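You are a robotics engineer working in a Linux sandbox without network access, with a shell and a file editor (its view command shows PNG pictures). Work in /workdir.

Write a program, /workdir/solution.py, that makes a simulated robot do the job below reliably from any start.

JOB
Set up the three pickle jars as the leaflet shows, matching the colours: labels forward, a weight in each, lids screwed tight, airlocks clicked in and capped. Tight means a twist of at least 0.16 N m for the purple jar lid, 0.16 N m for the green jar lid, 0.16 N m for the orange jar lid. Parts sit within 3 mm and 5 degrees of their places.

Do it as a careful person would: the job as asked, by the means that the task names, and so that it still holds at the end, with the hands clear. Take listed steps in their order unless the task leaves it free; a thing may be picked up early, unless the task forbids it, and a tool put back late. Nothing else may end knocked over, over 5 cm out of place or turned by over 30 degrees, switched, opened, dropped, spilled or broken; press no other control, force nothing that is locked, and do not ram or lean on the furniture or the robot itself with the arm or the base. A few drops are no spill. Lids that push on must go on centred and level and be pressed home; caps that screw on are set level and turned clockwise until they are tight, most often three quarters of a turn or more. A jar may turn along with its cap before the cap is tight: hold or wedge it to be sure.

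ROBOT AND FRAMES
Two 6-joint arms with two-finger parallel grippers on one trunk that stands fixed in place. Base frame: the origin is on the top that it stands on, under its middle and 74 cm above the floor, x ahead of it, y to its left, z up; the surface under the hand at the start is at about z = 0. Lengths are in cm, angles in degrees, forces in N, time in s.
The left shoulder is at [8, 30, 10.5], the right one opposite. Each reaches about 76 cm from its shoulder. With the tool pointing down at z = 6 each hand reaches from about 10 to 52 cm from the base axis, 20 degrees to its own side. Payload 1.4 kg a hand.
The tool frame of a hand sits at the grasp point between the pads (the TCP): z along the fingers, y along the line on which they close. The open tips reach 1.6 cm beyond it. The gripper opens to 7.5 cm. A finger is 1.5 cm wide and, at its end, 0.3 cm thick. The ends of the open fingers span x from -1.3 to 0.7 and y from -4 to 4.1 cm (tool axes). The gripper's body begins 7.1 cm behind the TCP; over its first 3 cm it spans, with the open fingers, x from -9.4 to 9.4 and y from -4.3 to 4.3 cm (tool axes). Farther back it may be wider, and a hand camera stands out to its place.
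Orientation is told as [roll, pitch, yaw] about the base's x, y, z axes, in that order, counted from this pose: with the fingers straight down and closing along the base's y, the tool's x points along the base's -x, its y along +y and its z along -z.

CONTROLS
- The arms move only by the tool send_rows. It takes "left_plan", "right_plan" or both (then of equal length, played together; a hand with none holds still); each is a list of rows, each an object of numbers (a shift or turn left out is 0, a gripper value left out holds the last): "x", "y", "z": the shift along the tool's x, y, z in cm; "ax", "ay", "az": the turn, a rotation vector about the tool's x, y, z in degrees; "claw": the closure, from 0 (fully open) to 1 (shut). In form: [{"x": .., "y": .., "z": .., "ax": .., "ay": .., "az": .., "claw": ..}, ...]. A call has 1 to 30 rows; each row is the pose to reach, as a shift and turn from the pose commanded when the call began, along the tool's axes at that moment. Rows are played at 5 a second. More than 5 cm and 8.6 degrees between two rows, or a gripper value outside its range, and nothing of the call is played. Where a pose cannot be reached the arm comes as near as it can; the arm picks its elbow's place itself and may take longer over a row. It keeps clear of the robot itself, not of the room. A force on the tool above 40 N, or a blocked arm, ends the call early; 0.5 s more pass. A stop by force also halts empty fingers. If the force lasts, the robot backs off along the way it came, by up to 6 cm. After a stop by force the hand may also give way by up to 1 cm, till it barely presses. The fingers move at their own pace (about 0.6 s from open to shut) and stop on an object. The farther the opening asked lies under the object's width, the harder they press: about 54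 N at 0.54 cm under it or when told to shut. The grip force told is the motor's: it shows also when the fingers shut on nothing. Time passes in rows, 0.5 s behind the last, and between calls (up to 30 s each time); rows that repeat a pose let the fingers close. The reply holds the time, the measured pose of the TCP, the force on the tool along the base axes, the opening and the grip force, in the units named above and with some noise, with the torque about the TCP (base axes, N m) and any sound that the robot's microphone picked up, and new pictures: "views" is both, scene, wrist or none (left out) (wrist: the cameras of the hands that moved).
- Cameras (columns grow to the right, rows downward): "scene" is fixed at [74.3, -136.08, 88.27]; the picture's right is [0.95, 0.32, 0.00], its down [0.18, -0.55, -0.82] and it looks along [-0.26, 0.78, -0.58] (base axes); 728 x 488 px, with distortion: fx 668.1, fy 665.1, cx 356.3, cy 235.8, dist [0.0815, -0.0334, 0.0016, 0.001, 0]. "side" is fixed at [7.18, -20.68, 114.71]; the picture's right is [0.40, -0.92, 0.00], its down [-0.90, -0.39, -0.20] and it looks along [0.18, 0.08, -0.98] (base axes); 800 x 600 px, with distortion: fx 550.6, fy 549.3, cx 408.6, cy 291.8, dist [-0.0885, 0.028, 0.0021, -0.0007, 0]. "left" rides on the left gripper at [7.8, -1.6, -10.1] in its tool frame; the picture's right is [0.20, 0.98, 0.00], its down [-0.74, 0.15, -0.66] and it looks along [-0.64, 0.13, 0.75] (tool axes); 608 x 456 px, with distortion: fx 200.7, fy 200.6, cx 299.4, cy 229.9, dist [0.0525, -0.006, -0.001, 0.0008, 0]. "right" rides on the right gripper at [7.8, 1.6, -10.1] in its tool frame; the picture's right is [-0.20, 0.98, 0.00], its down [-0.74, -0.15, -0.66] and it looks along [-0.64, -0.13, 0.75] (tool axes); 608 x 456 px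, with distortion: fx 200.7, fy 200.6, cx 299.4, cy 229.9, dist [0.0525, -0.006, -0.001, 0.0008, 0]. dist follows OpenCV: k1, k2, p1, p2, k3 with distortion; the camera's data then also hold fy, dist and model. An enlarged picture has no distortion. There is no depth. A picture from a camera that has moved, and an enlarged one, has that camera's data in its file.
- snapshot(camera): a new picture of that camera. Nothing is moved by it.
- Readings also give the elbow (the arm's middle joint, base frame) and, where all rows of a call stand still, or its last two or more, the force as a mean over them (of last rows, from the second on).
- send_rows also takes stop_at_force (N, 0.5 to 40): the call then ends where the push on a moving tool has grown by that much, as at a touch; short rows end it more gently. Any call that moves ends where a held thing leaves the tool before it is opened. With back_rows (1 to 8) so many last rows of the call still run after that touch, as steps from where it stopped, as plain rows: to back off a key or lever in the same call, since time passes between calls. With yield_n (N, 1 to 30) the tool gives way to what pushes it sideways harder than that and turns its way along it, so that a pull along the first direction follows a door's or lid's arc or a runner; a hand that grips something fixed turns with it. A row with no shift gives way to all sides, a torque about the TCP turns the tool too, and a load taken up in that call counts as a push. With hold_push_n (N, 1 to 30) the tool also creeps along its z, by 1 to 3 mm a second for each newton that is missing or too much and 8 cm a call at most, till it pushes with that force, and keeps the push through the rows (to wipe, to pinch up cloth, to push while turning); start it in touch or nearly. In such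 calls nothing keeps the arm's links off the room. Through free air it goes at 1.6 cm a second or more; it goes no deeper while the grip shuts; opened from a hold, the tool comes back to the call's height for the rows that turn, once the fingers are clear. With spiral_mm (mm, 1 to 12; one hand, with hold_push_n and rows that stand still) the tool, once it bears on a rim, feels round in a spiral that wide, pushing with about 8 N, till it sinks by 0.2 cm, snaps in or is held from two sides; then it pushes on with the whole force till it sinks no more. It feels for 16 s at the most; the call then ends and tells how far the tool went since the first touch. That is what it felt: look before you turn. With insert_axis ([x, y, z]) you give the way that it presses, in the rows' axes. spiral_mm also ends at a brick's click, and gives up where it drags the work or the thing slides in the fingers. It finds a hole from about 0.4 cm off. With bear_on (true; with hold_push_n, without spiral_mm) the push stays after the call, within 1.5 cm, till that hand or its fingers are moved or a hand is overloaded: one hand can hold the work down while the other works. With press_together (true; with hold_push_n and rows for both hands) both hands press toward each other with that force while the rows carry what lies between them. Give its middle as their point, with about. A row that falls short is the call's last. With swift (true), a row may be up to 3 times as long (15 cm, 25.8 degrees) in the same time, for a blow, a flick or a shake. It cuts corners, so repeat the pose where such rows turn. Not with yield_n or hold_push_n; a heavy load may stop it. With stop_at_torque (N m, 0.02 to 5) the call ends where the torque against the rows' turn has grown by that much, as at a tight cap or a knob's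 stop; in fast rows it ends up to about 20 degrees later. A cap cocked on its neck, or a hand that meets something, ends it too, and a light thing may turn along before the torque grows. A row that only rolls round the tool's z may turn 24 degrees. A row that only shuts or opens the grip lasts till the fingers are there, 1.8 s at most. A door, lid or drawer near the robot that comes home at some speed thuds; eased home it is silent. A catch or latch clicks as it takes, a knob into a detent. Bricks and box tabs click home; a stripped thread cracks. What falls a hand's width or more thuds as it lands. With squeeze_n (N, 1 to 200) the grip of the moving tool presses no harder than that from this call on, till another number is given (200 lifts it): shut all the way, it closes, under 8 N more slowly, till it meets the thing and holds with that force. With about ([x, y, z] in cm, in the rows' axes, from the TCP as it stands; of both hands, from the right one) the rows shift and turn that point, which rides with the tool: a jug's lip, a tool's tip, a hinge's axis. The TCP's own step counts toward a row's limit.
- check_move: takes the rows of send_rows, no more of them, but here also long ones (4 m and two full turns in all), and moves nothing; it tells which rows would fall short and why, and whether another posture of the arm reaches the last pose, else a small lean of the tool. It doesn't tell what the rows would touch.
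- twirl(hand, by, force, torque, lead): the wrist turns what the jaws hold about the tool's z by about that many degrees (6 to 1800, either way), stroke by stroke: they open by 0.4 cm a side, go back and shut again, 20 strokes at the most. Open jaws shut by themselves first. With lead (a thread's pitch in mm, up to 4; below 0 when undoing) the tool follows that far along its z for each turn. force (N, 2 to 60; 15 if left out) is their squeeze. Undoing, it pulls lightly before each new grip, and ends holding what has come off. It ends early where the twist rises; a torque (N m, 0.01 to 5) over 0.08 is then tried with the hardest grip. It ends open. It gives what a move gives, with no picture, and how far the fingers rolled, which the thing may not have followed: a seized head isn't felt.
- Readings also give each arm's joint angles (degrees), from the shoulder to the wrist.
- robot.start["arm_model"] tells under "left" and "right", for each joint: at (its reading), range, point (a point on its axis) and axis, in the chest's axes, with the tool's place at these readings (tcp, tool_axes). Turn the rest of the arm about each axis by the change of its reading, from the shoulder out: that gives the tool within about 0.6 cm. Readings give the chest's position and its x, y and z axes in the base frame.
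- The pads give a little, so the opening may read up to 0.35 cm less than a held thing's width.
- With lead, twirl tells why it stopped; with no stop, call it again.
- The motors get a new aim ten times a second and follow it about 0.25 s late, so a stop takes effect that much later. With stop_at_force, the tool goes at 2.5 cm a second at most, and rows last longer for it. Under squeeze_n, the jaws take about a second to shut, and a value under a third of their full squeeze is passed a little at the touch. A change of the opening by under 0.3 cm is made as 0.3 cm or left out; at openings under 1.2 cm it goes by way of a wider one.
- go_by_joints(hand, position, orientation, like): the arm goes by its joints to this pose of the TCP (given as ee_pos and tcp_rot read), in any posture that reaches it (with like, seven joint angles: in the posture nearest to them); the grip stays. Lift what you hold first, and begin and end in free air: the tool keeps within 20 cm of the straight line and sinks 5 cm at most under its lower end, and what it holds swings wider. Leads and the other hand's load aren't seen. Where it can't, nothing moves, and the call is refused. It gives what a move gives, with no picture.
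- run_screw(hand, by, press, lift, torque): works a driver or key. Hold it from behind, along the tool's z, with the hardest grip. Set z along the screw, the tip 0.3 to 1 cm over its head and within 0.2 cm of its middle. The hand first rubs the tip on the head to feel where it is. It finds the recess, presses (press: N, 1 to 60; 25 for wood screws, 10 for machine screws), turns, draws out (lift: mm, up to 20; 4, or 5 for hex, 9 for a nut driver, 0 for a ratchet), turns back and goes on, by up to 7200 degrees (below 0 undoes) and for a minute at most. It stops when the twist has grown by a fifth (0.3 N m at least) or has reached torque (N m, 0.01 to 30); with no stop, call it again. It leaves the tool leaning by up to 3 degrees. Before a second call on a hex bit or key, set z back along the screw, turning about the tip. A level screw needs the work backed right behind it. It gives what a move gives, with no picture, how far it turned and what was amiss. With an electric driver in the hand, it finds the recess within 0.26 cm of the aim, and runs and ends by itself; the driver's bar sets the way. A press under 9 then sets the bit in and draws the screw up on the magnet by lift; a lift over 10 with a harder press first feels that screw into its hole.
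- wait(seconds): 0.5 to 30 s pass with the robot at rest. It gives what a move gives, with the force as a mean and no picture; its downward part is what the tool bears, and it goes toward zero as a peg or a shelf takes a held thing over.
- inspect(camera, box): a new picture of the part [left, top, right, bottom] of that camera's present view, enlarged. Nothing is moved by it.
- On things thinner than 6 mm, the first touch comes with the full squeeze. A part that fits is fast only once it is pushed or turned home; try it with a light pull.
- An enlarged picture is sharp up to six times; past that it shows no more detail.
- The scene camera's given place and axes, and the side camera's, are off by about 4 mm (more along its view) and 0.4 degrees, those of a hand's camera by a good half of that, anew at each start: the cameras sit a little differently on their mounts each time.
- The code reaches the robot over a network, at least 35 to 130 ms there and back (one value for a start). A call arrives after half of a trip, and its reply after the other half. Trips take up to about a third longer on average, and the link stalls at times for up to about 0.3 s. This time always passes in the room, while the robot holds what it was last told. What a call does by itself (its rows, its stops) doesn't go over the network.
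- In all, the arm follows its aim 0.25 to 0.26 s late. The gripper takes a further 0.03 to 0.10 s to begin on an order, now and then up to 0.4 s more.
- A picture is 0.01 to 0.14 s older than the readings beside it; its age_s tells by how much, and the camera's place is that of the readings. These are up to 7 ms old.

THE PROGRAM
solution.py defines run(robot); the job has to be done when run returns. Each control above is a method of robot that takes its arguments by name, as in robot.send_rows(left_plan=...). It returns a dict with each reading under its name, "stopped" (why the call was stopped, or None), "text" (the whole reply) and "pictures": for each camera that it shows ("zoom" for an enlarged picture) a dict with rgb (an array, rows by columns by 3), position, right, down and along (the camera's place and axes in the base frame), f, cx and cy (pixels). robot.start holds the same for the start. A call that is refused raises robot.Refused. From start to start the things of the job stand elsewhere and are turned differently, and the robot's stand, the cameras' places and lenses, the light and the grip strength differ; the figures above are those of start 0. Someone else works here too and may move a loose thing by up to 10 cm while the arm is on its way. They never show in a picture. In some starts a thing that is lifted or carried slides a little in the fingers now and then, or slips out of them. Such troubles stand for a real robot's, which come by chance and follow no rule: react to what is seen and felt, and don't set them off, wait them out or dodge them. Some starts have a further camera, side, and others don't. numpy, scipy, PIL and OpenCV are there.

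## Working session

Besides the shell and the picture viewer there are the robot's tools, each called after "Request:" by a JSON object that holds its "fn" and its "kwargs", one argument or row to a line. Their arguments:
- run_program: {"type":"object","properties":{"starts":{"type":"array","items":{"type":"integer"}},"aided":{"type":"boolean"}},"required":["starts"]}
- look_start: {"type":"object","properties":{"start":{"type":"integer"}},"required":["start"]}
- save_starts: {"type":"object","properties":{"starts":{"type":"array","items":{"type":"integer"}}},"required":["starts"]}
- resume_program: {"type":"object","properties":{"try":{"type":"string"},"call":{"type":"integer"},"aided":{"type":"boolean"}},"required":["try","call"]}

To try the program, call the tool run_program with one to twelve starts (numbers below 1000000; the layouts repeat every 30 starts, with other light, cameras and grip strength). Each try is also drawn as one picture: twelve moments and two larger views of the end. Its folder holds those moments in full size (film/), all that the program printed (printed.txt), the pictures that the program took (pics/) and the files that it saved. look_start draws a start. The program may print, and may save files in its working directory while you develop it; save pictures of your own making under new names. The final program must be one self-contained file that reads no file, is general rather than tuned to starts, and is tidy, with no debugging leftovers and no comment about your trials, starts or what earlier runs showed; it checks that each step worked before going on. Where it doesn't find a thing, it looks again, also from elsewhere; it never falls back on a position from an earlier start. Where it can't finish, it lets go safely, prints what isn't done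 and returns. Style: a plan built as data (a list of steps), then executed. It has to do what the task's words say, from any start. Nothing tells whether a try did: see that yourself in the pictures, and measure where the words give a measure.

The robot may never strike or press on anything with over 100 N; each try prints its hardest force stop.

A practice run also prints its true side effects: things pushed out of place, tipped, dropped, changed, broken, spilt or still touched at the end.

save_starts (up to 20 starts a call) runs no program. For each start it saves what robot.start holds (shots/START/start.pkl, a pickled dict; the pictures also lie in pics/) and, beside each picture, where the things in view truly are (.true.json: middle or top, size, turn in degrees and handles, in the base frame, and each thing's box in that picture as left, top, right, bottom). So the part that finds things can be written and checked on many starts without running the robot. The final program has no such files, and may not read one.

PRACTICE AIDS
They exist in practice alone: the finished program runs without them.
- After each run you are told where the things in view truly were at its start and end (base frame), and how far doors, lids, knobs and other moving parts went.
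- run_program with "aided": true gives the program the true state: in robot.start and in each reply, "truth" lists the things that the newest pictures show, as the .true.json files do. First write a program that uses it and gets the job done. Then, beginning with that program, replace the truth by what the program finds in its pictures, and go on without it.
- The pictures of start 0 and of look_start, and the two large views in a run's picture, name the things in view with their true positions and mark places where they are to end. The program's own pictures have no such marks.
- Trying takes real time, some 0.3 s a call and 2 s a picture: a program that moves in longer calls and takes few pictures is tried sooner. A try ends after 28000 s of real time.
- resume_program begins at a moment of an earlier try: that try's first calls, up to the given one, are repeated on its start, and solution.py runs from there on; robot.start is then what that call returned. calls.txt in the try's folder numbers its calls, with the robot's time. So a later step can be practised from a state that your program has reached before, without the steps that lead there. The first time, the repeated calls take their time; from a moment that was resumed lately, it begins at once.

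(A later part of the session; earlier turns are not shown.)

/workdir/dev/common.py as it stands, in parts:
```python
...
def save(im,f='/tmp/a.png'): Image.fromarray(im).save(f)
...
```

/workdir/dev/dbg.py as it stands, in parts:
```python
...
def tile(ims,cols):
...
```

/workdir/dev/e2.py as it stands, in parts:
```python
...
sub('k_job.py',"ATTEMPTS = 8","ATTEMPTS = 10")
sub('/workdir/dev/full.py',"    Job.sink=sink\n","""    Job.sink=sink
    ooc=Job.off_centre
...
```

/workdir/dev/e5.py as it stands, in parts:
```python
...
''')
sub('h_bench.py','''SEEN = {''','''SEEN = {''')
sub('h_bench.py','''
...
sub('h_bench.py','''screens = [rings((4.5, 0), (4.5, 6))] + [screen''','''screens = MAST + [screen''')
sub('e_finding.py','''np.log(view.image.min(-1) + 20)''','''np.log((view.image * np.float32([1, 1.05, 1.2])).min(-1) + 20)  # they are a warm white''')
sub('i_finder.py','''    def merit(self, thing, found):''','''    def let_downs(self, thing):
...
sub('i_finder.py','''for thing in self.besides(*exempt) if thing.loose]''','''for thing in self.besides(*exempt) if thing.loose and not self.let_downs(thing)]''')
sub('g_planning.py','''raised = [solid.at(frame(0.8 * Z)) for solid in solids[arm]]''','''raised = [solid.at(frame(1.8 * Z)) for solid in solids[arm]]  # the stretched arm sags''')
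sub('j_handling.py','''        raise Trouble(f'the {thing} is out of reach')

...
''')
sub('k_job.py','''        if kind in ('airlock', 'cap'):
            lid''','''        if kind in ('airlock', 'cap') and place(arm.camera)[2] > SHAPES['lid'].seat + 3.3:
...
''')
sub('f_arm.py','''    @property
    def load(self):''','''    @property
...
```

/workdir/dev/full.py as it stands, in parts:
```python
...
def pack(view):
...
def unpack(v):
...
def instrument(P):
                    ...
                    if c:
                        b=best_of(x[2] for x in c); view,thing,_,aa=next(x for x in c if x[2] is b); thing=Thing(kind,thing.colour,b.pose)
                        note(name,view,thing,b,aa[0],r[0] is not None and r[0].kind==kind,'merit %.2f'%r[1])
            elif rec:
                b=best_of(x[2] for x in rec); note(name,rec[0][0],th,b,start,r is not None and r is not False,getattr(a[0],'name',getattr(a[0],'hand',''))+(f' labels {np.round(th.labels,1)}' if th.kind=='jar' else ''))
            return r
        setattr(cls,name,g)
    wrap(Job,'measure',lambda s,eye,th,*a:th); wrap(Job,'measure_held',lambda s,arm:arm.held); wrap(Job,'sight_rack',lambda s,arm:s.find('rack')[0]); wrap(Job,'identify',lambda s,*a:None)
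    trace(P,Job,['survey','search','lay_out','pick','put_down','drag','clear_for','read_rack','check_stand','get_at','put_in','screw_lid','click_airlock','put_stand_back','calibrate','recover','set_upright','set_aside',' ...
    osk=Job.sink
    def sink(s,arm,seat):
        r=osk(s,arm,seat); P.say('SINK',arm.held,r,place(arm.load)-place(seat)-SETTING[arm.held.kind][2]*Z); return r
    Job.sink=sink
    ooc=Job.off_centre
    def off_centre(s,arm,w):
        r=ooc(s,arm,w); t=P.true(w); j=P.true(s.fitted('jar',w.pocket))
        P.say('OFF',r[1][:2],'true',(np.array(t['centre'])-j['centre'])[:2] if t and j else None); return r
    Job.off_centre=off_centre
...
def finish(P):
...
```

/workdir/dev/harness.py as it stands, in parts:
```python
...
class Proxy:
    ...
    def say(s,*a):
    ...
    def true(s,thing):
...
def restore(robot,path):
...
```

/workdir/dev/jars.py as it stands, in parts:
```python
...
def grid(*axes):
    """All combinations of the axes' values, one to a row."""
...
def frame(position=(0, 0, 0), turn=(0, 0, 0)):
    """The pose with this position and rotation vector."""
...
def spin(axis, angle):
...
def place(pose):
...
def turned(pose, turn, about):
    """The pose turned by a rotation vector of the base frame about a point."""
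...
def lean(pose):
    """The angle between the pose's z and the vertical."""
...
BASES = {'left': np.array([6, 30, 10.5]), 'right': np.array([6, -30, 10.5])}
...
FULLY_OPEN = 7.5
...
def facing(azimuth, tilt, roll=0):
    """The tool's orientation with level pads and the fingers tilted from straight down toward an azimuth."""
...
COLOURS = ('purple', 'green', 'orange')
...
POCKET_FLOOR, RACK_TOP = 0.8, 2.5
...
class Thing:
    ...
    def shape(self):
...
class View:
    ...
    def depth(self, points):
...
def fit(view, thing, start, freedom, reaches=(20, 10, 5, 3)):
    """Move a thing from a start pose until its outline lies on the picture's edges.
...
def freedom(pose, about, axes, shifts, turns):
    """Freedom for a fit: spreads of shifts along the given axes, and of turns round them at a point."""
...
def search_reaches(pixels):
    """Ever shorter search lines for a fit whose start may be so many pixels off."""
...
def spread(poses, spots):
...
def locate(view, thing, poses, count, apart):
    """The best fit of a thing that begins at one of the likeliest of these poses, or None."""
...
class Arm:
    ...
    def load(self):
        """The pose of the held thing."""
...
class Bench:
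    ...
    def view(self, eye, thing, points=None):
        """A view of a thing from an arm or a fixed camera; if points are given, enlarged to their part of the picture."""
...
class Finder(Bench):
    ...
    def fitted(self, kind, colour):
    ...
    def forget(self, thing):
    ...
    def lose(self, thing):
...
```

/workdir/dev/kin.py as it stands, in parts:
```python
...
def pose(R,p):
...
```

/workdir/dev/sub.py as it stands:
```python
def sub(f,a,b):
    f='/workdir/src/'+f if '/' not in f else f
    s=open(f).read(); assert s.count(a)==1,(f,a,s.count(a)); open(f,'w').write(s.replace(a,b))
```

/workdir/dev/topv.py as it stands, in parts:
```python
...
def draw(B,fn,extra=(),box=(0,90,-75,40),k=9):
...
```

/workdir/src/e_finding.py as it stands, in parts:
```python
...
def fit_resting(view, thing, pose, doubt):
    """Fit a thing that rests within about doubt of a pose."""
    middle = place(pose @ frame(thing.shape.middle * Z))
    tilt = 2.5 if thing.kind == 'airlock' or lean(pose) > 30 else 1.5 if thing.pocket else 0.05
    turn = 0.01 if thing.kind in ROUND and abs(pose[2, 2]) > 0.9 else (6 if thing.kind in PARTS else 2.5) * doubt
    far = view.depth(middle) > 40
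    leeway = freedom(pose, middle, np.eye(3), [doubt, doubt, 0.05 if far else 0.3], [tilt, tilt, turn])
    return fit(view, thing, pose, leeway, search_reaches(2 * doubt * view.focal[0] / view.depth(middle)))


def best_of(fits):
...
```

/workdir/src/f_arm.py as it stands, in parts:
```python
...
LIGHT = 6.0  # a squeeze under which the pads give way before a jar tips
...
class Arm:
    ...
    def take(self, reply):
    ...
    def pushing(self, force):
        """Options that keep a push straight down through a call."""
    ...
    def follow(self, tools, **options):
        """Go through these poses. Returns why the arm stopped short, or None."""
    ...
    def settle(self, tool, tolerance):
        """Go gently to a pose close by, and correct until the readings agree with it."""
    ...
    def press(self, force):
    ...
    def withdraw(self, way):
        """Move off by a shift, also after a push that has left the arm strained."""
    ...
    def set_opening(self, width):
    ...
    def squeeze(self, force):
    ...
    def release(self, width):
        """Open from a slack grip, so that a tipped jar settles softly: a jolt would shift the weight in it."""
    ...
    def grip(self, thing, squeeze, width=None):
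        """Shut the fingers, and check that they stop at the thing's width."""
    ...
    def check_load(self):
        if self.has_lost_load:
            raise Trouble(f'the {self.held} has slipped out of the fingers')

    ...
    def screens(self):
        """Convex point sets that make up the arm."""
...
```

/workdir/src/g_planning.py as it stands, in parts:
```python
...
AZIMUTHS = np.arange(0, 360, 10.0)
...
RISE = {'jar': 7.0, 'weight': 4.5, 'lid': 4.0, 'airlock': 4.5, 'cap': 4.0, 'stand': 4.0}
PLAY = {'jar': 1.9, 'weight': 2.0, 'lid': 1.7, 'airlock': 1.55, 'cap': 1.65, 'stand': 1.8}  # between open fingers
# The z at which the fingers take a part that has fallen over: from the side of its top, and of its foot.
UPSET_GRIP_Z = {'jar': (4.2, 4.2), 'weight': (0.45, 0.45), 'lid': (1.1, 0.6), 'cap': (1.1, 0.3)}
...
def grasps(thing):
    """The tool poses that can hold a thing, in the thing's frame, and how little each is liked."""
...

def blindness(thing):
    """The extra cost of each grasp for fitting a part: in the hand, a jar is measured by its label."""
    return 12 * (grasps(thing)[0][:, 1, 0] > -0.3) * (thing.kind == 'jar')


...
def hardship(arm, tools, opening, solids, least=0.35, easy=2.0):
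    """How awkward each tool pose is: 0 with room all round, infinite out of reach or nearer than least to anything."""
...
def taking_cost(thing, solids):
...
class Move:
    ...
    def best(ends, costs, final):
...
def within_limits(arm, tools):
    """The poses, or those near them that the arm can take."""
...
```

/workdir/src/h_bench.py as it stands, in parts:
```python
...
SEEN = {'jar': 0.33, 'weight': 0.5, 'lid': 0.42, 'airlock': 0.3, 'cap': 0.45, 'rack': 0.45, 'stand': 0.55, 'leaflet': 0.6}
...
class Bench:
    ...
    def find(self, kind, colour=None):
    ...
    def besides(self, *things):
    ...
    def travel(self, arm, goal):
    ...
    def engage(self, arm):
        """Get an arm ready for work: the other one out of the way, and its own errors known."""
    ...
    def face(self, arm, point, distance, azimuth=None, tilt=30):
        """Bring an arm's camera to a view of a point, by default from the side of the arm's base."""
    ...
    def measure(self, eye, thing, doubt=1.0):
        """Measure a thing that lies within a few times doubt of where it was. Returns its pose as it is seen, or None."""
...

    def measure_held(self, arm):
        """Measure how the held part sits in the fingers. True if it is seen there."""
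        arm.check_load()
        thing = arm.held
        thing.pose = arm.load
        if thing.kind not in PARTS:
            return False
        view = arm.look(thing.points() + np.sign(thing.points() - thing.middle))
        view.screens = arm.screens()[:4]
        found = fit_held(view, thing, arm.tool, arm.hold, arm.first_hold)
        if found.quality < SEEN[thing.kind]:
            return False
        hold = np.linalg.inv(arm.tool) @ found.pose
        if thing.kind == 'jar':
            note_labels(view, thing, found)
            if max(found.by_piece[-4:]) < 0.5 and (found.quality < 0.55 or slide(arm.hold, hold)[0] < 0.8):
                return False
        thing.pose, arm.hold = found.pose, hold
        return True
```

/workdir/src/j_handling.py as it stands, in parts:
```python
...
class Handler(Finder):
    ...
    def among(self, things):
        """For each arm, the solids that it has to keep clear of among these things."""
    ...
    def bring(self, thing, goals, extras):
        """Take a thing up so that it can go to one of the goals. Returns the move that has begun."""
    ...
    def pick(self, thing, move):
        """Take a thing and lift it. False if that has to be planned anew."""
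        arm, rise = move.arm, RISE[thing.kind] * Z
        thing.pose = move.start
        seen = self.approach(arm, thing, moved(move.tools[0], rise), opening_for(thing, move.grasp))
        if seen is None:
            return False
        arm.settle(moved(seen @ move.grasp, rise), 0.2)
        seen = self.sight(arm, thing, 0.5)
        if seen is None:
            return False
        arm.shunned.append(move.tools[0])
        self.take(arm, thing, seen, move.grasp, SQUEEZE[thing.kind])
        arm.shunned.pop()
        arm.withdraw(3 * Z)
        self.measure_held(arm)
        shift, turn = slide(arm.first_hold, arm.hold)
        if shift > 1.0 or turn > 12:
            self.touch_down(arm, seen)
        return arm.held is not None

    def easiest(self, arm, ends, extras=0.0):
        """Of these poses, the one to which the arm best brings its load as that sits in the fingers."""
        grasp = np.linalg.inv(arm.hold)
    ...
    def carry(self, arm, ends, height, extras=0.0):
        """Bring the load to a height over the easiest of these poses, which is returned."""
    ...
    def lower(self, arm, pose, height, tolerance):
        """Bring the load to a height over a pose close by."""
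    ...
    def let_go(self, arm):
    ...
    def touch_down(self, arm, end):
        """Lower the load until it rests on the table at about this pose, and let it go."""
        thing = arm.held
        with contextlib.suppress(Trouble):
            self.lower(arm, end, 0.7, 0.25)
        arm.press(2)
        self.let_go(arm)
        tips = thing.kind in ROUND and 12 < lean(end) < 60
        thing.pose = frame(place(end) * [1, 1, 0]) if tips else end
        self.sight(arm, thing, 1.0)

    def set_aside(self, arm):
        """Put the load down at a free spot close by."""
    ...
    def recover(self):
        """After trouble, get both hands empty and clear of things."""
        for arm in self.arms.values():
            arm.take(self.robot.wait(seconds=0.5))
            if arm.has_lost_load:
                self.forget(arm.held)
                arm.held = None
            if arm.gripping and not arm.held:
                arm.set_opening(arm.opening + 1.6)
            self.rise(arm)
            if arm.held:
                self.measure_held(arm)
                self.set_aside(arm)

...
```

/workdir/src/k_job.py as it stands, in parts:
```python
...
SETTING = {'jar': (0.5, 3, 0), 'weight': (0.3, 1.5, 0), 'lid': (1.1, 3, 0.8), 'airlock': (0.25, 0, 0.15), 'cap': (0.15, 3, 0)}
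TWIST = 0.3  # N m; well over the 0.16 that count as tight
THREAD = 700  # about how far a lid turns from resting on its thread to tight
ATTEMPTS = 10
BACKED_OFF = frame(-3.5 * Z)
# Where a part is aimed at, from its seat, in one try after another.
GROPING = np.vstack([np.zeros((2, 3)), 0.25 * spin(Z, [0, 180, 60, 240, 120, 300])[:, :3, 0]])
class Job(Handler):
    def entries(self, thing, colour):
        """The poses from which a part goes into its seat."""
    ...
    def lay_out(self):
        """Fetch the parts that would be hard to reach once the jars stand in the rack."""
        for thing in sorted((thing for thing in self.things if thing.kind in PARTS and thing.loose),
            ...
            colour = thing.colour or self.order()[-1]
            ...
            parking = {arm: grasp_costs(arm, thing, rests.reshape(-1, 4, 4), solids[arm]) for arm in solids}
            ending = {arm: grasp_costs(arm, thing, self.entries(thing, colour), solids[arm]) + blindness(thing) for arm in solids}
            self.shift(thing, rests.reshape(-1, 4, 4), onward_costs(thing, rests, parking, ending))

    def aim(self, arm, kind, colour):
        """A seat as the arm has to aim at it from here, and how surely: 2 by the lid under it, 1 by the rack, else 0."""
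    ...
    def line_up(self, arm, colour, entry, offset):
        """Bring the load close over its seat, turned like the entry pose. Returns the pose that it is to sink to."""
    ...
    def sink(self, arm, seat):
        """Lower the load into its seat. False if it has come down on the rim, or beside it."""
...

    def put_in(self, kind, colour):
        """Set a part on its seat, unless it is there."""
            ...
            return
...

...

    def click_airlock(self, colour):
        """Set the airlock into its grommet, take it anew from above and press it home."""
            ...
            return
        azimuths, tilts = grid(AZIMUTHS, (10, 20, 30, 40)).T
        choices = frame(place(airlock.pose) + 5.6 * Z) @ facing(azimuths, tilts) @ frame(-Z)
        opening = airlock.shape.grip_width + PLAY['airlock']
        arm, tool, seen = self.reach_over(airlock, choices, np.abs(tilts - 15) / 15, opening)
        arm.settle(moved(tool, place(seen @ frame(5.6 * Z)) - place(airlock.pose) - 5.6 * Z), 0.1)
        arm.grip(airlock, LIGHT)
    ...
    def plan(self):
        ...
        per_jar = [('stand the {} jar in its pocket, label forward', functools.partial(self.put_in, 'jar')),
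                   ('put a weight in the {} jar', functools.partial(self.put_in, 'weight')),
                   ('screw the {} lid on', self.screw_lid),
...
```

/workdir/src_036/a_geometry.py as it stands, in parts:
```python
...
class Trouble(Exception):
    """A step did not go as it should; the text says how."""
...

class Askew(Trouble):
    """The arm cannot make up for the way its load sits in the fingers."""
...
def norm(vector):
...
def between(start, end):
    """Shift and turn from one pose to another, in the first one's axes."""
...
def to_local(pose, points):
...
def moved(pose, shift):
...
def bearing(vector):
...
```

```bash
cd /workdir; cp -r src src_038
cd dev; cat > cocktest.py <<'E'
from full import *
import jars
def fit_resting2(view, thing, pose, doubt):
    middle = place(pose @ frame(thing.shape.middle * Z))
    tilt = 4
    leeway = freedom(pose, middle, np.eye(3), [doubt, doubt, 0.3], [tilt, tilt, 0.01])
    return fit(view, thing, pose, leeway, search_reaches(2 * doubt * view.focal[0] / view.depth(middle)))
jars.fit_resting=fit_resting2
ims=[]
for n in (635,637,639,641):
    v,th,start,f,t=pickle.load(open(f'/workdir/runs/038_start83/fits/{n:04d}_measure_lid.pkl','rb')); unpack(v)
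    t0=time.time()
    tilts,ways=grid((12,24,36),np.arange(0,360,30)).T
    poses=spread(turned(start,tilts[:,None]*spin(Z,ways)[:,:3,0],place(start)),grid(*2*[np.linspace(-1.2,1.2,7)],(-0.4,0.2,0.8)))
    g=locate(v,th,poses,8,0.8)
    print(n,'q %.2f'%g.quality,np.array(g.by_piece),'lean %.1f'%lean(g.pose),place(g.pose@frame(1.2*Z)),t['centre'],t['tilt'],time.time()-t0)
    ims.append(dbg.draw(v,th,g.pose,k=1))
Image.fromarray(dbg.tile(ims,2)).save('/tmp/m.png')
E
OMP_NUM_THREADS=1 python cocktest.py
```

```text
635 q 0.60 [0.8  0.33 0.71 0.  ] lean 23.5 [ 39.55 -16.44  10.67] [39.5, -16.5, 10.8] 24 1.646773099899292
637 q 0.62 [0.76 0.39 0.8  0.  ] lean 23.1 [ 39.46 -16.5   10.62] [39.5, -16.5, 10.8] 24 1.6268527507781982
639 q 0.70 [0.85 0.43 0.9  0.  ] lean 23.4 [ 39.53 -16.57  10.61] [39.5, -16.5, 10.8] 24 1.5966031551361084
641 q 0.80 [0.87 0.71 0.83 0.  ] lean 23.5 [ 39.44 -16.4   10.72] [39.5, -16.5, 10.8] 24 1.6301846504211426
```

View /tmp/m.png

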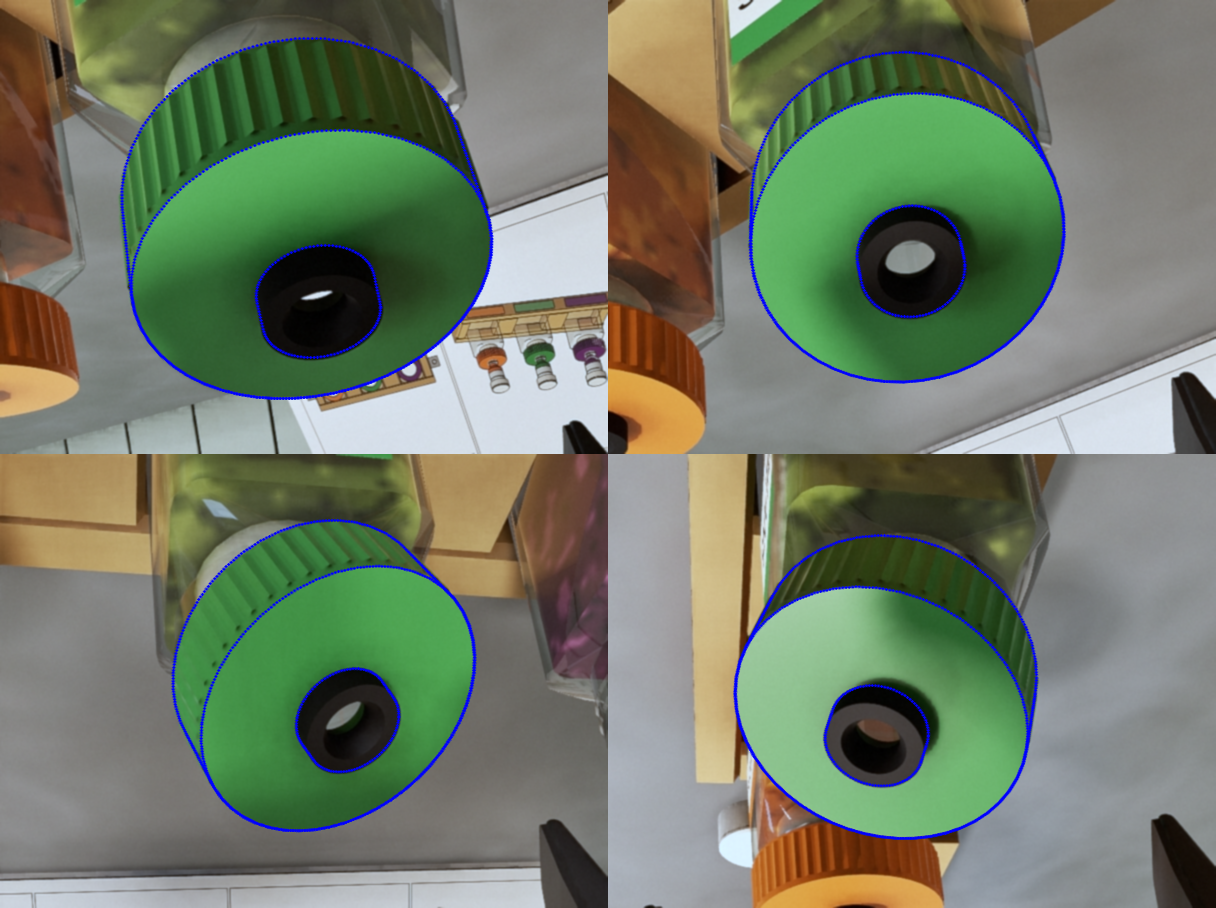

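```bash
cd /workdir/dev; cat > e6.py <<'E'
from sub import sub
# fitting tilts
sub('g_planning.py','''def blindness(thing):
    """The extra cost of each grasp for fitting a part: in the hand, a jar is measured by its label."""
    return 12 * (grasps(thing)[0][:, 1, 0] > -0.3) * (thing.kind == 'jar')
''','''def fitting_costs(thing):
    """The extra cost of each grasp for fitting a part. In the hand, a jar is measured by its label."""
    holds, _ = grasps(thing)
    if thing.kind in FITTING_TILTS:
        tilts = np.degrees(np.arcsin(holds[:, 0, 2]))
        return 0.4 * np.abs(tilts - np.clip(tilts, *FITTING_TILTS[thing.kind]))
    return 12 * (holds[:, 1, 0] > -0.3) * (thing.kind == 'jar')
''')
sub('g_planning.py','''# The z at which the fingers take a part that has fallen over''','''# Tilted more than this, a hand gives way sideways under a push, sees its load edge-on, and has no room in a jar's neck.
FITTING_TILTS = {'weight': (20, 25), 'lid': (10, 30), 'cap': (15, 30)}
# The z at which the fingers take a part that has fallen over''')
sub('k_job.py','solids[arm]) + blindness(thing) for arm','solids[arm]) + fitting_costs(thing) for arm')
# slips
sub('a_geometry.py','''class Askew(Trouble):''','''class Slipped(Trouble):
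    """The fingers have lost their load."""


class Askew(Trouble):''')
sub('f_arm.py','''            raise Trouble(f'the {self.held} has slipped out of the fingers')''','''            raise Slipped(f'the {self.held} has slipped out of the fingers')''')
sub('j_handling.py','''            self.lower(arm, end, 0.7, 0.25)
        arm.press(2)''','''            self.lower(arm, end, 0.7, 0.25)
        arm.check_load()
        arm.press(2)''')
sub('j_handling.py','''            if arm.has_lost_load:
                self.forget(arm.held)
                arm.held = None
            if arm.gripping and not arm.held:
''','''            if arm.has_lost_load:
                self.forget(arm.held)
                arm.held = None
            elif arm.gripping and not arm.held and arm.opening > 0.5:
''')
sub('j_handling.py','''        if shift > 1.0 or turn > 12:
            self.touch_down(arm, seen)
''','''        if shift > 1.0 or turn > 12:
            if thing.points(seen)[:, 2].min() > RACK_TOP:
                self.set_aside(arm)
            else:
                self.touch_down(arm, seen)
''')
# cocked parts
sub('e_finding.py','''    tilt = 2.5 if thing.kind == 'airlock' or lean(pose) > 30 else 1.5 if thing.pocket else 0.05
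''','''    tilt = 2.5 if thing.kind == 'airlock' or lean(pose) > 60 else 4 if lean(pose) > 5 else 1.5 if thing.pocket else 0.05
''')
sub('h_bench.py','''    def measure_held(self, arm):''','''    def find_cocked(self, arm, thing):
        """The pose of a part that has caught at a slant on its seat, or None."""
        points = thing.points()
        tilts, ways = grid((12, 24, 36), np.arange(0, 360, 30)).T
        poses = turned(thing.pose, tilts[:, None] * spin(Z, ways)[:, :3, 0], place(thing.pose))
        poses = spread(poses, grid(*2 * [np.linspace(-1.2, 1.2, 7)], (-0.4, 0.2, 0.8)))
        found = locate(self.view(arm, thing, points + 2 * np.sign(points - thing.middle)), thing, poses, 8, 0.8)
        return found.pose if found and found.quality > SEEN[thing.kind] + 0.08 and found.in_sight > 0.45 else None

    def measure_held(self, arm):''')
s=open('/workdir/src/k_job.py').read()
a=s.index('    def put_in(self, kind, colour):'); b=s.index('    def click_airlock(self, colour):')
s=s[:a]+'''    def insert(self, arm, colour):
        """Bring the load to its seat and sink it in. Returns the seat as the arm sees it."""
        entry = self.carry(arm, self.entries(arm.held, colour), 1.5)
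        for offset in GROPING:
            seat = self.line_up(arm, colour, entry, offset)
            if self.sink(arm, seat):
                return moved(seat, -offset)
            arm.withdraw(1.5 * Z)
            self.measure_held(arm)
        raise Trouble(f'the {arm.held} does not go in')

    def put_in(self, kind, colour):
        """Set a part on its seat, unless it is there."""
        if self.fitted(kind, colour):
            return
        parts = [thing for thing in self.find(kind) if thing.loose and thing.colour in (None, colour)]
        thing = min(parts, key=lambda thing: taking_cost(thing, self.among(self.besides(thing))))
        arm = self.bring(thing, self.entries(thing, colour), fitting_costs(thing)).arm
        snaps, rest = arm.snaps, SETTING[kind][2] * Z
        try:
            seat = self.insert(arm, colour)
            self.let_go(arm)
        except Slipped:
            seat = self.seat(kind, colour)
            if norm((place(arm.load) - place(seat))[:2]) > 4:
                raise
            arm.held = None  # it may have fallen onto its seat
            arm.withdraw(RISE[kind] * Z)
        thing.pose, thing.pocket, thing.clicked = moved(self.seat(kind, colour), rest), colour, arm.snaps > snaps
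        self.confirm(arm, thing, moved(seat, rest))

    def confirm(self, arm, thing, expected):
        """Check that a part that has been let go stands at its place; in doubt, from other sides too."""
        astray = []
        for turn in (None, 0, 50, -50):
            if turn is not None:
                self.face(arm, thing.middle, 8, bearing(thing.middle - BASES[arm.hand]) + turn)
                expected = thing.pose
            seen = self.measure(arm, thing, 0.5)
            seen = self.find_cocked(arm, thing) if seen is None else seen
            if seen is not None:
                off = place(seen) - place(expected)
                if norm(off[:2]) < (0.9 if thing.kind == 'weight' else 0.45) and abs(off[2]) < 0.6 and lean(seen) < 7:
                    return
                astray.append(seen)
            if len(astray) == 2:
                break
        if not astray:
            self.lose(thing)
        thing.pose, thing.pocket = astray[-1], None
        raise Trouble(f'the {thing} does not sit right')

    def reach_over(self, thing, height, tilts, opening):
        """Get an arm close to gripping a fitted part at a height, by the easiest of the tilts, the first being liked best.

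        Returns the arm, the gripping pose, and where the part is seen.
        """
        azimuths, slants = grid(AZIMUTHS, tilts).T
        choices = frame(place(thing.pose) + height * Z) @ facing(azimuths, slants) @ frame(-Z)
        solids = self.among(self.besides(thing, self.fitted('jar', thing.pocket)))
        costs = {arm: hardship(arm, np.stack([choices, choices @ BACKED_OFF], 1), opening, solids[arm]) @ [1, 0.3]
                 + np.abs(slants - tilts[0]) / 15 + 3 * (not arm.calibrated) for arm in solids}
        arm = min(costs, key=lambda arm: costs[arm].min())
        if not np.isfinite(costs[arm].min()):
            raise Trouble(f'the {thing} is out of reach')
        tool = choices[costs[arm].argmin()]
        self.engage(arm)
        arm.set_opening(opening)
        self.travel(arm, tool @ BACKED_OFF)
        seen = self.measure(arm, thing, 0.5)
        if seen is None:
            arm.shunned.append(tool)
            self.confirm(arm, thing, thing.pose)
            raise Trouble(f'the {thing} cannot be made out from this side')
        return arm, tool, seen

    def off_centre(self, arm, weight):
        """Where a weight is seen, and how far from the axis of its jar; that is None unless both are made out."""
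        jar, points = self.fitted('jar', weight.pocket), weight.points()
        view = self.view(arm, weight, points + 0.75 * np.sign(points - weight.middle))
        disc = best_of(fit_resting(view, weight, moved(weight.pose, shift), 0.25) for shift in GROPING[1:])
        view.screens.append(weight.points(disc.pose))
        shift = place(disc.pose) - place(weight.pose)
        starts = moved(jar.pose, [shift, shift * Z])
        glass = best_of(fit(view, jar, start, freedom(start, place(disc.pose), np.eye(3), [0.25, 0.25, 0.05], [1, 1, 2]))
                        for start in starts)
        to_disc = place(disc.pose @ frame(0.45 * Z)) - place(view.pose)
        to_axis = place(glass.pose @ frame((weight.shape.seat - jar.shape.seat + 0.45) * Z)) - place(view.pose)
        return place(disc.pose), to_disc * to_axis[2] / to_disc[2] - to_axis if min(disc.quality, glass.quality) > 0.5 else None

    def put_weight_in(self, colour):
        """Put a weight in a jar. It has play there, so it is taken anew and set right until it lies in the middle."""
        self.put_in('weight', colour)
        weight = self.fitted('weight', colour)
        arm, tool, _ = self.reach_over(weight, weight.shape.grip_z + 0.2, (22, 17, 27, 32, 40), 2.2)
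        grasp, swerve = np.linalg.inv(weight.pose) @ tool, np.zeros(3)
        for count in range(5):
            seen, off = self.off_centre(arm, weight)
            if off is None or not CENTRED + 0.015 * count < norm(off) < 0.9:
                return
            swerve += 0.6 * off * (count > 0)
            pose = moved(weight.pose, (seen - place(weight.pose)) * [1, 1, 0] + self.aim_height(arm, weight))
            arm.settle(moved(pose @ grasp, 1.5 * Z), 0.1)
            self.take(arm, weight, pose, grasp, LIGHT)
            self.sink(arm, moved(pose, -off - swerve))
            self.let_go(arm)
            weight.pose = self.seat('weight', colour)

    def stroke(self, arm, lid, point):
        """The tool poses of the longest clockwise turn about a point on the lid."""
        azimuths = bearing(point - BASES[arm.hand]) + np.arange(60, -61, -5)
        strokes = []
        for tilt in (20, 25, 15, 30, 35, 40, 45):
            tools = frame(point) @ facing(azimuths, tilt) @ frame(-Z)
            easy = hardship(arm, tools, FULLY_OPEN, self.solids(arm, self.besides(lid))) < 3
            strokes += [tools[list(run)] for fine, run in itertools.groupby(range(len(tools)), easy.__getitem__) if fine]
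        longest = max(strokes, key=lambda tools: min(len(tools), 19), default=())
        if len(longest) < 5:
            raise Trouble(f'there is no room to turn the {lid}')
        return longest

    def turn_lid(self, lid, way):
        """Turn a lid stroke by stroke: down until it resists twice at the start of a stroke (way 1), or up till it is free (-1).

        The grip is light while the lid runs easily. Returns the arm.
        """
        arm, _, seen = self.reach_over(lid, lid.shape.grip_z, (20, 30, 40), FULLY_OPEN)
        point, first, stops = place(seen) + lid.shape.grip_z * Z, lid.turned, 0
        tools = self.stroke(arm, lid, point)[::way]
        self.travel(arm, within_limits(arm, tools[0] @ BACKED_OFF))
        while True:
            if lid.turned > first + 2 * THREAD or stops > 3:
                raise Trouble(f'the {lid} does not turn as it should')
            sunk = SETTING['lid'][2] * np.diff(np.clip([first, lid.turned], 0, THREAD)) / THREAD
            arm.settle(moved(tools[0], -sunk * Z), 0.15)
            arm.grip(lid, LIGHT)
            if stops or lid.turned > THREAD or way < 0 and lid.turned == first:
                arm.squeeze(30)
            start = arm.tool
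            turns = turned(start, np.outer(-5 * way * np.arange(1, len(tools)), Z), point)
            stopped = arm.follow(turns, stop_at_torque=TWIST if way > 0 else 5 * TWIST, **arm.pushing(3))
            angle = norm(between(start, arm.tool)[3:])
            lid.turned += way * angle
            stops = stops + 1 if 'torque' in (stopped or '') and angle < 20 else 0
            arm.release(7.2)
            if stops == 2 and way > 0 or lid.turned < -90:
                break
            arm.follow(np.array([*turns[:int(angle / 5)][::-1], start]))
        arm.withdraw(RISE['lid'] * Z)
        lid.pose = moved(self.seat('lid', lid.pocket), (way < 0) * SETTING['lid'][2] * Z)
        return arm

    def take_lid_off(self, lid):
        self.turn_lid(lid, -1)
        lid.pocket, lid.turned = None, 0.0
        rests = self.rests(lid, self.besides(lid)).reshape(-1, 4, 4)
        self.shift(lid, rests, 0.03 * norm(place(rests) - lid.middle))

    def screw_lid(self, colour):
        self.put_in('lid', colour)
        lid = self.fitted('lid', colour)
        arm = self.turn_lid(lid, 1)
        self.confirm(arm, lid, self.aim(arm, 'lid', colour)[0])

'''+s[b:]
s=s.replace('''        azimuths, tilts = grid(AZIMUTHS, (10, 20, 30, 40)).T
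        choices = frame(place(airlock.pose) + 5.6 * Z) @ facing(azimuths, tilts) @ frame(-Z)
        opening = airlock.shape.grip_width + PLAY['airlock']
        arm, tool, seen = self.reach_over(airlock, choices, np.abs(tilts - 15) / 15, opening)
''','''        opening = airlock.shape.grip_width + PLAY['airlock']
        arm, tool, seen = self.reach_over(airlock, 5.6, (15, 10, 20, 30, 40), opening)
''')
s=s.replace("functools.partial(self.put_in, 'weight')),","self.put_weight_in),")
s=s.replace("""            pose = moved(weight.pose, (seen - place(weight.pose)) * [1, 1, 0] + self.aim_height(arm, weight))
""","""            seat, _ = self.aim(arm, 'weight', colour)
            pose = moved(weight.pose, [*seen[:2], place(seat)[2]] - place(weight.pose))
""")
s=s.replace("ATTEMPTS = 10\n","CENTRED = 0.13  # how near to its jar's axis a weight is set\nATTEMPTS = 10\n")
open('/workdir/src/k_job.py','w').write(s)
E
python e6.py && bash build.sh && grep -n blindness /workdir/src/*.py; cat > lowview.py <<'E'
from full import *
def run(robot,cp):
    P,B,_=restore(robot,cp); import harness; harness.CAP=5000; os.makedirs('low',exist_ok=True)
    arm=B.arms['right']
    for colour in COLOURS:
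        w=B.fitted('weight',colour); jar=B.fitted('jar',colour)
        if not B.fitted('lid',colour): continue
        for k,(turn,tilt,d) in enumerate([(-45,50,7),(0,50,7),(45,50,7),(45,40,7),(-45,60,8)]):
            try: B.face(arm,w.middle,d,bearing(jar.pose[:3,1])+turn,tilt)
            except Trouble as e: P.say('!!',e); continue
            pts=jar.points(); pts=pts[pts[:,2]>4]
            v=B.view(arm,w,pts+0.3*np.sign(pts-w.middle))
            tw,tj=P.true(w),P.true(jar)
            pickle.dump((pack(v),w,jar,B.fitted('lid',colour),tw,tj),open(f'low/{colour}{k}.pkl','wb'))
            Image.fromarray(v.image.__class__ and cv2.imdecode(pack(v).image,1)).save(f'low/{colour}{k}.jpg')
            P.say('LOW',colour,k,to_local(w.pose,place(v.pose)),tw and tw['centre'],tj and tj['centre'])
E
ls /workdir/runs/038_start70/cp_*
```

```text
/workdir/runs/038_start70/cp_00_71.pkl
/workdir/runs/038_start70/cp_01_71.pkl
/workdir/runs/038_start70/cp_02_71.pkl
/workdir/runs/038_start70/cp_03_140.pkl
/workdir/runs/038_start70/cp_04_172.pkl
/workdir/runs/038_start70/cp_05_240.pkl
/workdir/runs/038_start70/cp_06_276.pkl
/workdir/runs/038_start70/cp_07_361.pkl
/workdir/runs/038_start70/cp_08_402.pkl
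/workdir/runs/038_start70/cp_09_494.pkl
/workdir/runs/038_start70/cp_10_581.pkl
/workdir/runs/038_start70/cp_11_665.pkl
/workdir/runs/038_start70/cp_12_713.pkl
/workdir/runs/038_start70/cp_13_761.pkl
/workdir/runs/038_start70/cp_14_815.pkl
/workdir/runs/038_start70/cp_15_848.pkl
/workdir/runs/038_start70/cp_16_913.pkl
/workdir/runs/038_start70/cp_17_948.pkl
/workdir/runs/038_start70/cp_18_951.pkl
```

```bash
cd /workdir/dev; python - <<'E'
from sub import sub
sub('/workdir/dev/full.py',"P.say('OFF',r[1][:2],'true'","P.say('OFF',None if r[1] is None else r[1][:2],'true'")
sub('/workdir/dev/full.py',"'put_in','screw_lid',","'put_in','put_weight_in','take_lid_off','turn_lid','screw_lid',")
E
cat >> lowview.py <<'E'
    instrument(P); lid=B.fitted('lid','green'); P.say('turned',lid.turned)
    try:
        B.take_lid_off(lid); B.put_weight_in('green'); B.screw_lid('green')
    finally: finish(P)
E
cat > /workdir/solution.py <<'E'
import sys; sys.path.insert(0,'/workdir/dev')
import lowview
def run(robot): lowview.run(robot,'/workdir/runs/038_start70/cp_11_665.pkl')
E
```

```text
(no output)
```

Request:
{"fn": "resume_program", "kwargs": {
  "try": "038_start70",
  "call": 665,
  "aided": true
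}}

```text
start 70: the program crashed; ended at 1330 s after 143 calls; force stops 0; side effects: none; picture: runs/039_start70/film.png
truly, at the start (base frame, cm): jar of cabbage middle [7.2, -12.0, 4.7], turned 133.0 degrees; pickle weight middle [68.7, -50.2, 1.2], turned -141.0 degrees; airlock cap middle [31.5, -22.0, 0.8], turned 4.0 degrees; jar of beans middle [17.1, -2.4, 4.7], turned 67.0 degrees; pickle weight middle [45.7, -54.3, 1.2], turned -77.0 degrees; airlock cap middle [68.0, -27.6, 0.8], turned 47.0 degrees; jar of carrots middle [19.8, -18.7, 4.7], turned -179.0 degrees; pickle weight middle [64.7, -44.1, 1.2], turned 90.0 degrees; airlock cap middle [59.1, -19.2, 0.8], turned 171.0 degrees; purple jar lid middle [48.1, -6.3, 1.2], turned -50.0 degrees; purple airlock middle [41.2, -43.7, 1.5], turned -143.0 degrees; green jar lid middle [29.0, 2.9, 1.2], turned -10.0 degrees; green airlock middle [54.9, -29.5, 1.5], turned -54.0 degrees; orange jar lid middle [33.0, 16.7, 1.2], turned -74.0 degrees; orange airlock middle [59.0, -38.2, 1.5], turned 111.0 degrees; airlock stand middle [65.8, -33.9, 0.9], turned -45.0 degrees
truly, at the end (base frame, cm): jar of cabbage middle [33.3, -9.2, 5.5], turned -45.0 degrees; airlock cap middle [31.5, -22.0, 0.8], turned 4.0 degrees; jar of beans middle [40.3, -16.3, 5.5], turned -43.0 degrees; pickle weight middle [47.4, -23.3, 8.4], turned -33.0 degrees; airlock cap middle [68.0, -27.6, 0.8], turned 47.0 degrees; jar of carrots middle [47.4, -23.3, 5.5], turned -46.0 degrees; pickle weight middle [40.3, -16.3, 8.4], turned 127.0 degrees; airlock cap middle [59.1, -19.2, 0.8], turned 171.0 degrees; purple jar lid middle [33.3, -9.2, 10.0], turned -4.0 degrees; purple airlock middle [41.2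, -43.7, 1.5], turned -143.0 degrees; green jar lid middle [26.2, -28.3, 1.2], turned 52.0 degrees; green airlock middle [54.9, -29.5, 1.5], turned -54.0 degrees; orange jar lid middle [47.4, -23.3, 10.0], turned -129.0 degrees; orange airlock middle [59.0, -38.2, 1.5], turned 111.0 degrees; airlock stand middle [65.8, -33.9, 0.9], turned -45.0 degrees
calls | 808 | t | 1330.1 | cpu 18 | MB | 139
Traceback (most recent call last):
  File "solution.py", line 3, in run
    def run(robot): lowview.run(robot,'/workdir/runs/038_start70/cp_11_665.pkl')
                    ~~~~~~~~~~~^^^^^^^^^^^^^^^^^^^^^^^^^^^^^^^^^^^^^^^^^^^^^^^^^
  File "/workdir/dev/lowview.py", line 19, in run
    B.take_lid_off(lid); B.put_weight_in('green'); B.screw_lid('green')
                                                   ~~~~~~~~~~~^^^^^^^^^
  File "/workdir/dev/harness.py", line 89, in g
    try: return f(s,*a,**k)
                ~^^^^^^^^^^
  File "/workdir/dev/jars.py", line 2359, in screw_lid
    self.put_in('lid', colour)
    ~~~~~~~~~~~^^^^^^^^^^^^^^^
  File "/workdir/dev/harness.py", line 89, in g
    try: return f(s,*a,**k)
                ~^^^^^^^^^^
  File "/workdir/dev/jars.py", line 2216, in put_in
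    arm = self.bring(thing, self.entries(thing, colour), fitting_costs(thing)).arm
          ~~~~~~~~~~^^^^^^^^^^^^^^^^^^^^^^^^^^^^^^^^^^^^^^^^^^^^^^^^^^^^^^^^^^
  File "/workdir/dev/jars.py", line 1924, in bring
    elif self.pick(thing, move):
         ~~~~~~~~~^^^^^^^^^^^^^
  File "/workdir/dev/harness.py", line 89, in g
    try: return f(s,*a,**k)
                ~^^^^^^^^^^
  File "/workdir/dev/jars.py", line 1968, in pick
    seen = self.approach(arm, thing, moved(move.tools[0], rise), opening_for(thing, move.grasp))
  File "/workdir/dev/jars.py", line 1940, in approach
    return self.sight(arm, thing, 1.0)
           ~~~~~~~~~~^^^^^^^^^^^^^^^^^
  File "/workdir/dev/jars.py", line 1948, in sight
    self.lose(thing)
    ~~~~~~~~~^^^^^^^
  File "/workdir/dev/harness.py", line 89, in g
    try: return f(s,*a,**k)
                ~^^^^^^^^^^
  File "/workdir/dev/jars.py", line 1802, in lose
    raise Trouble(f'the {thing} is no longer where it was')
jars.Trouble: the green lid is no longer where it was
```

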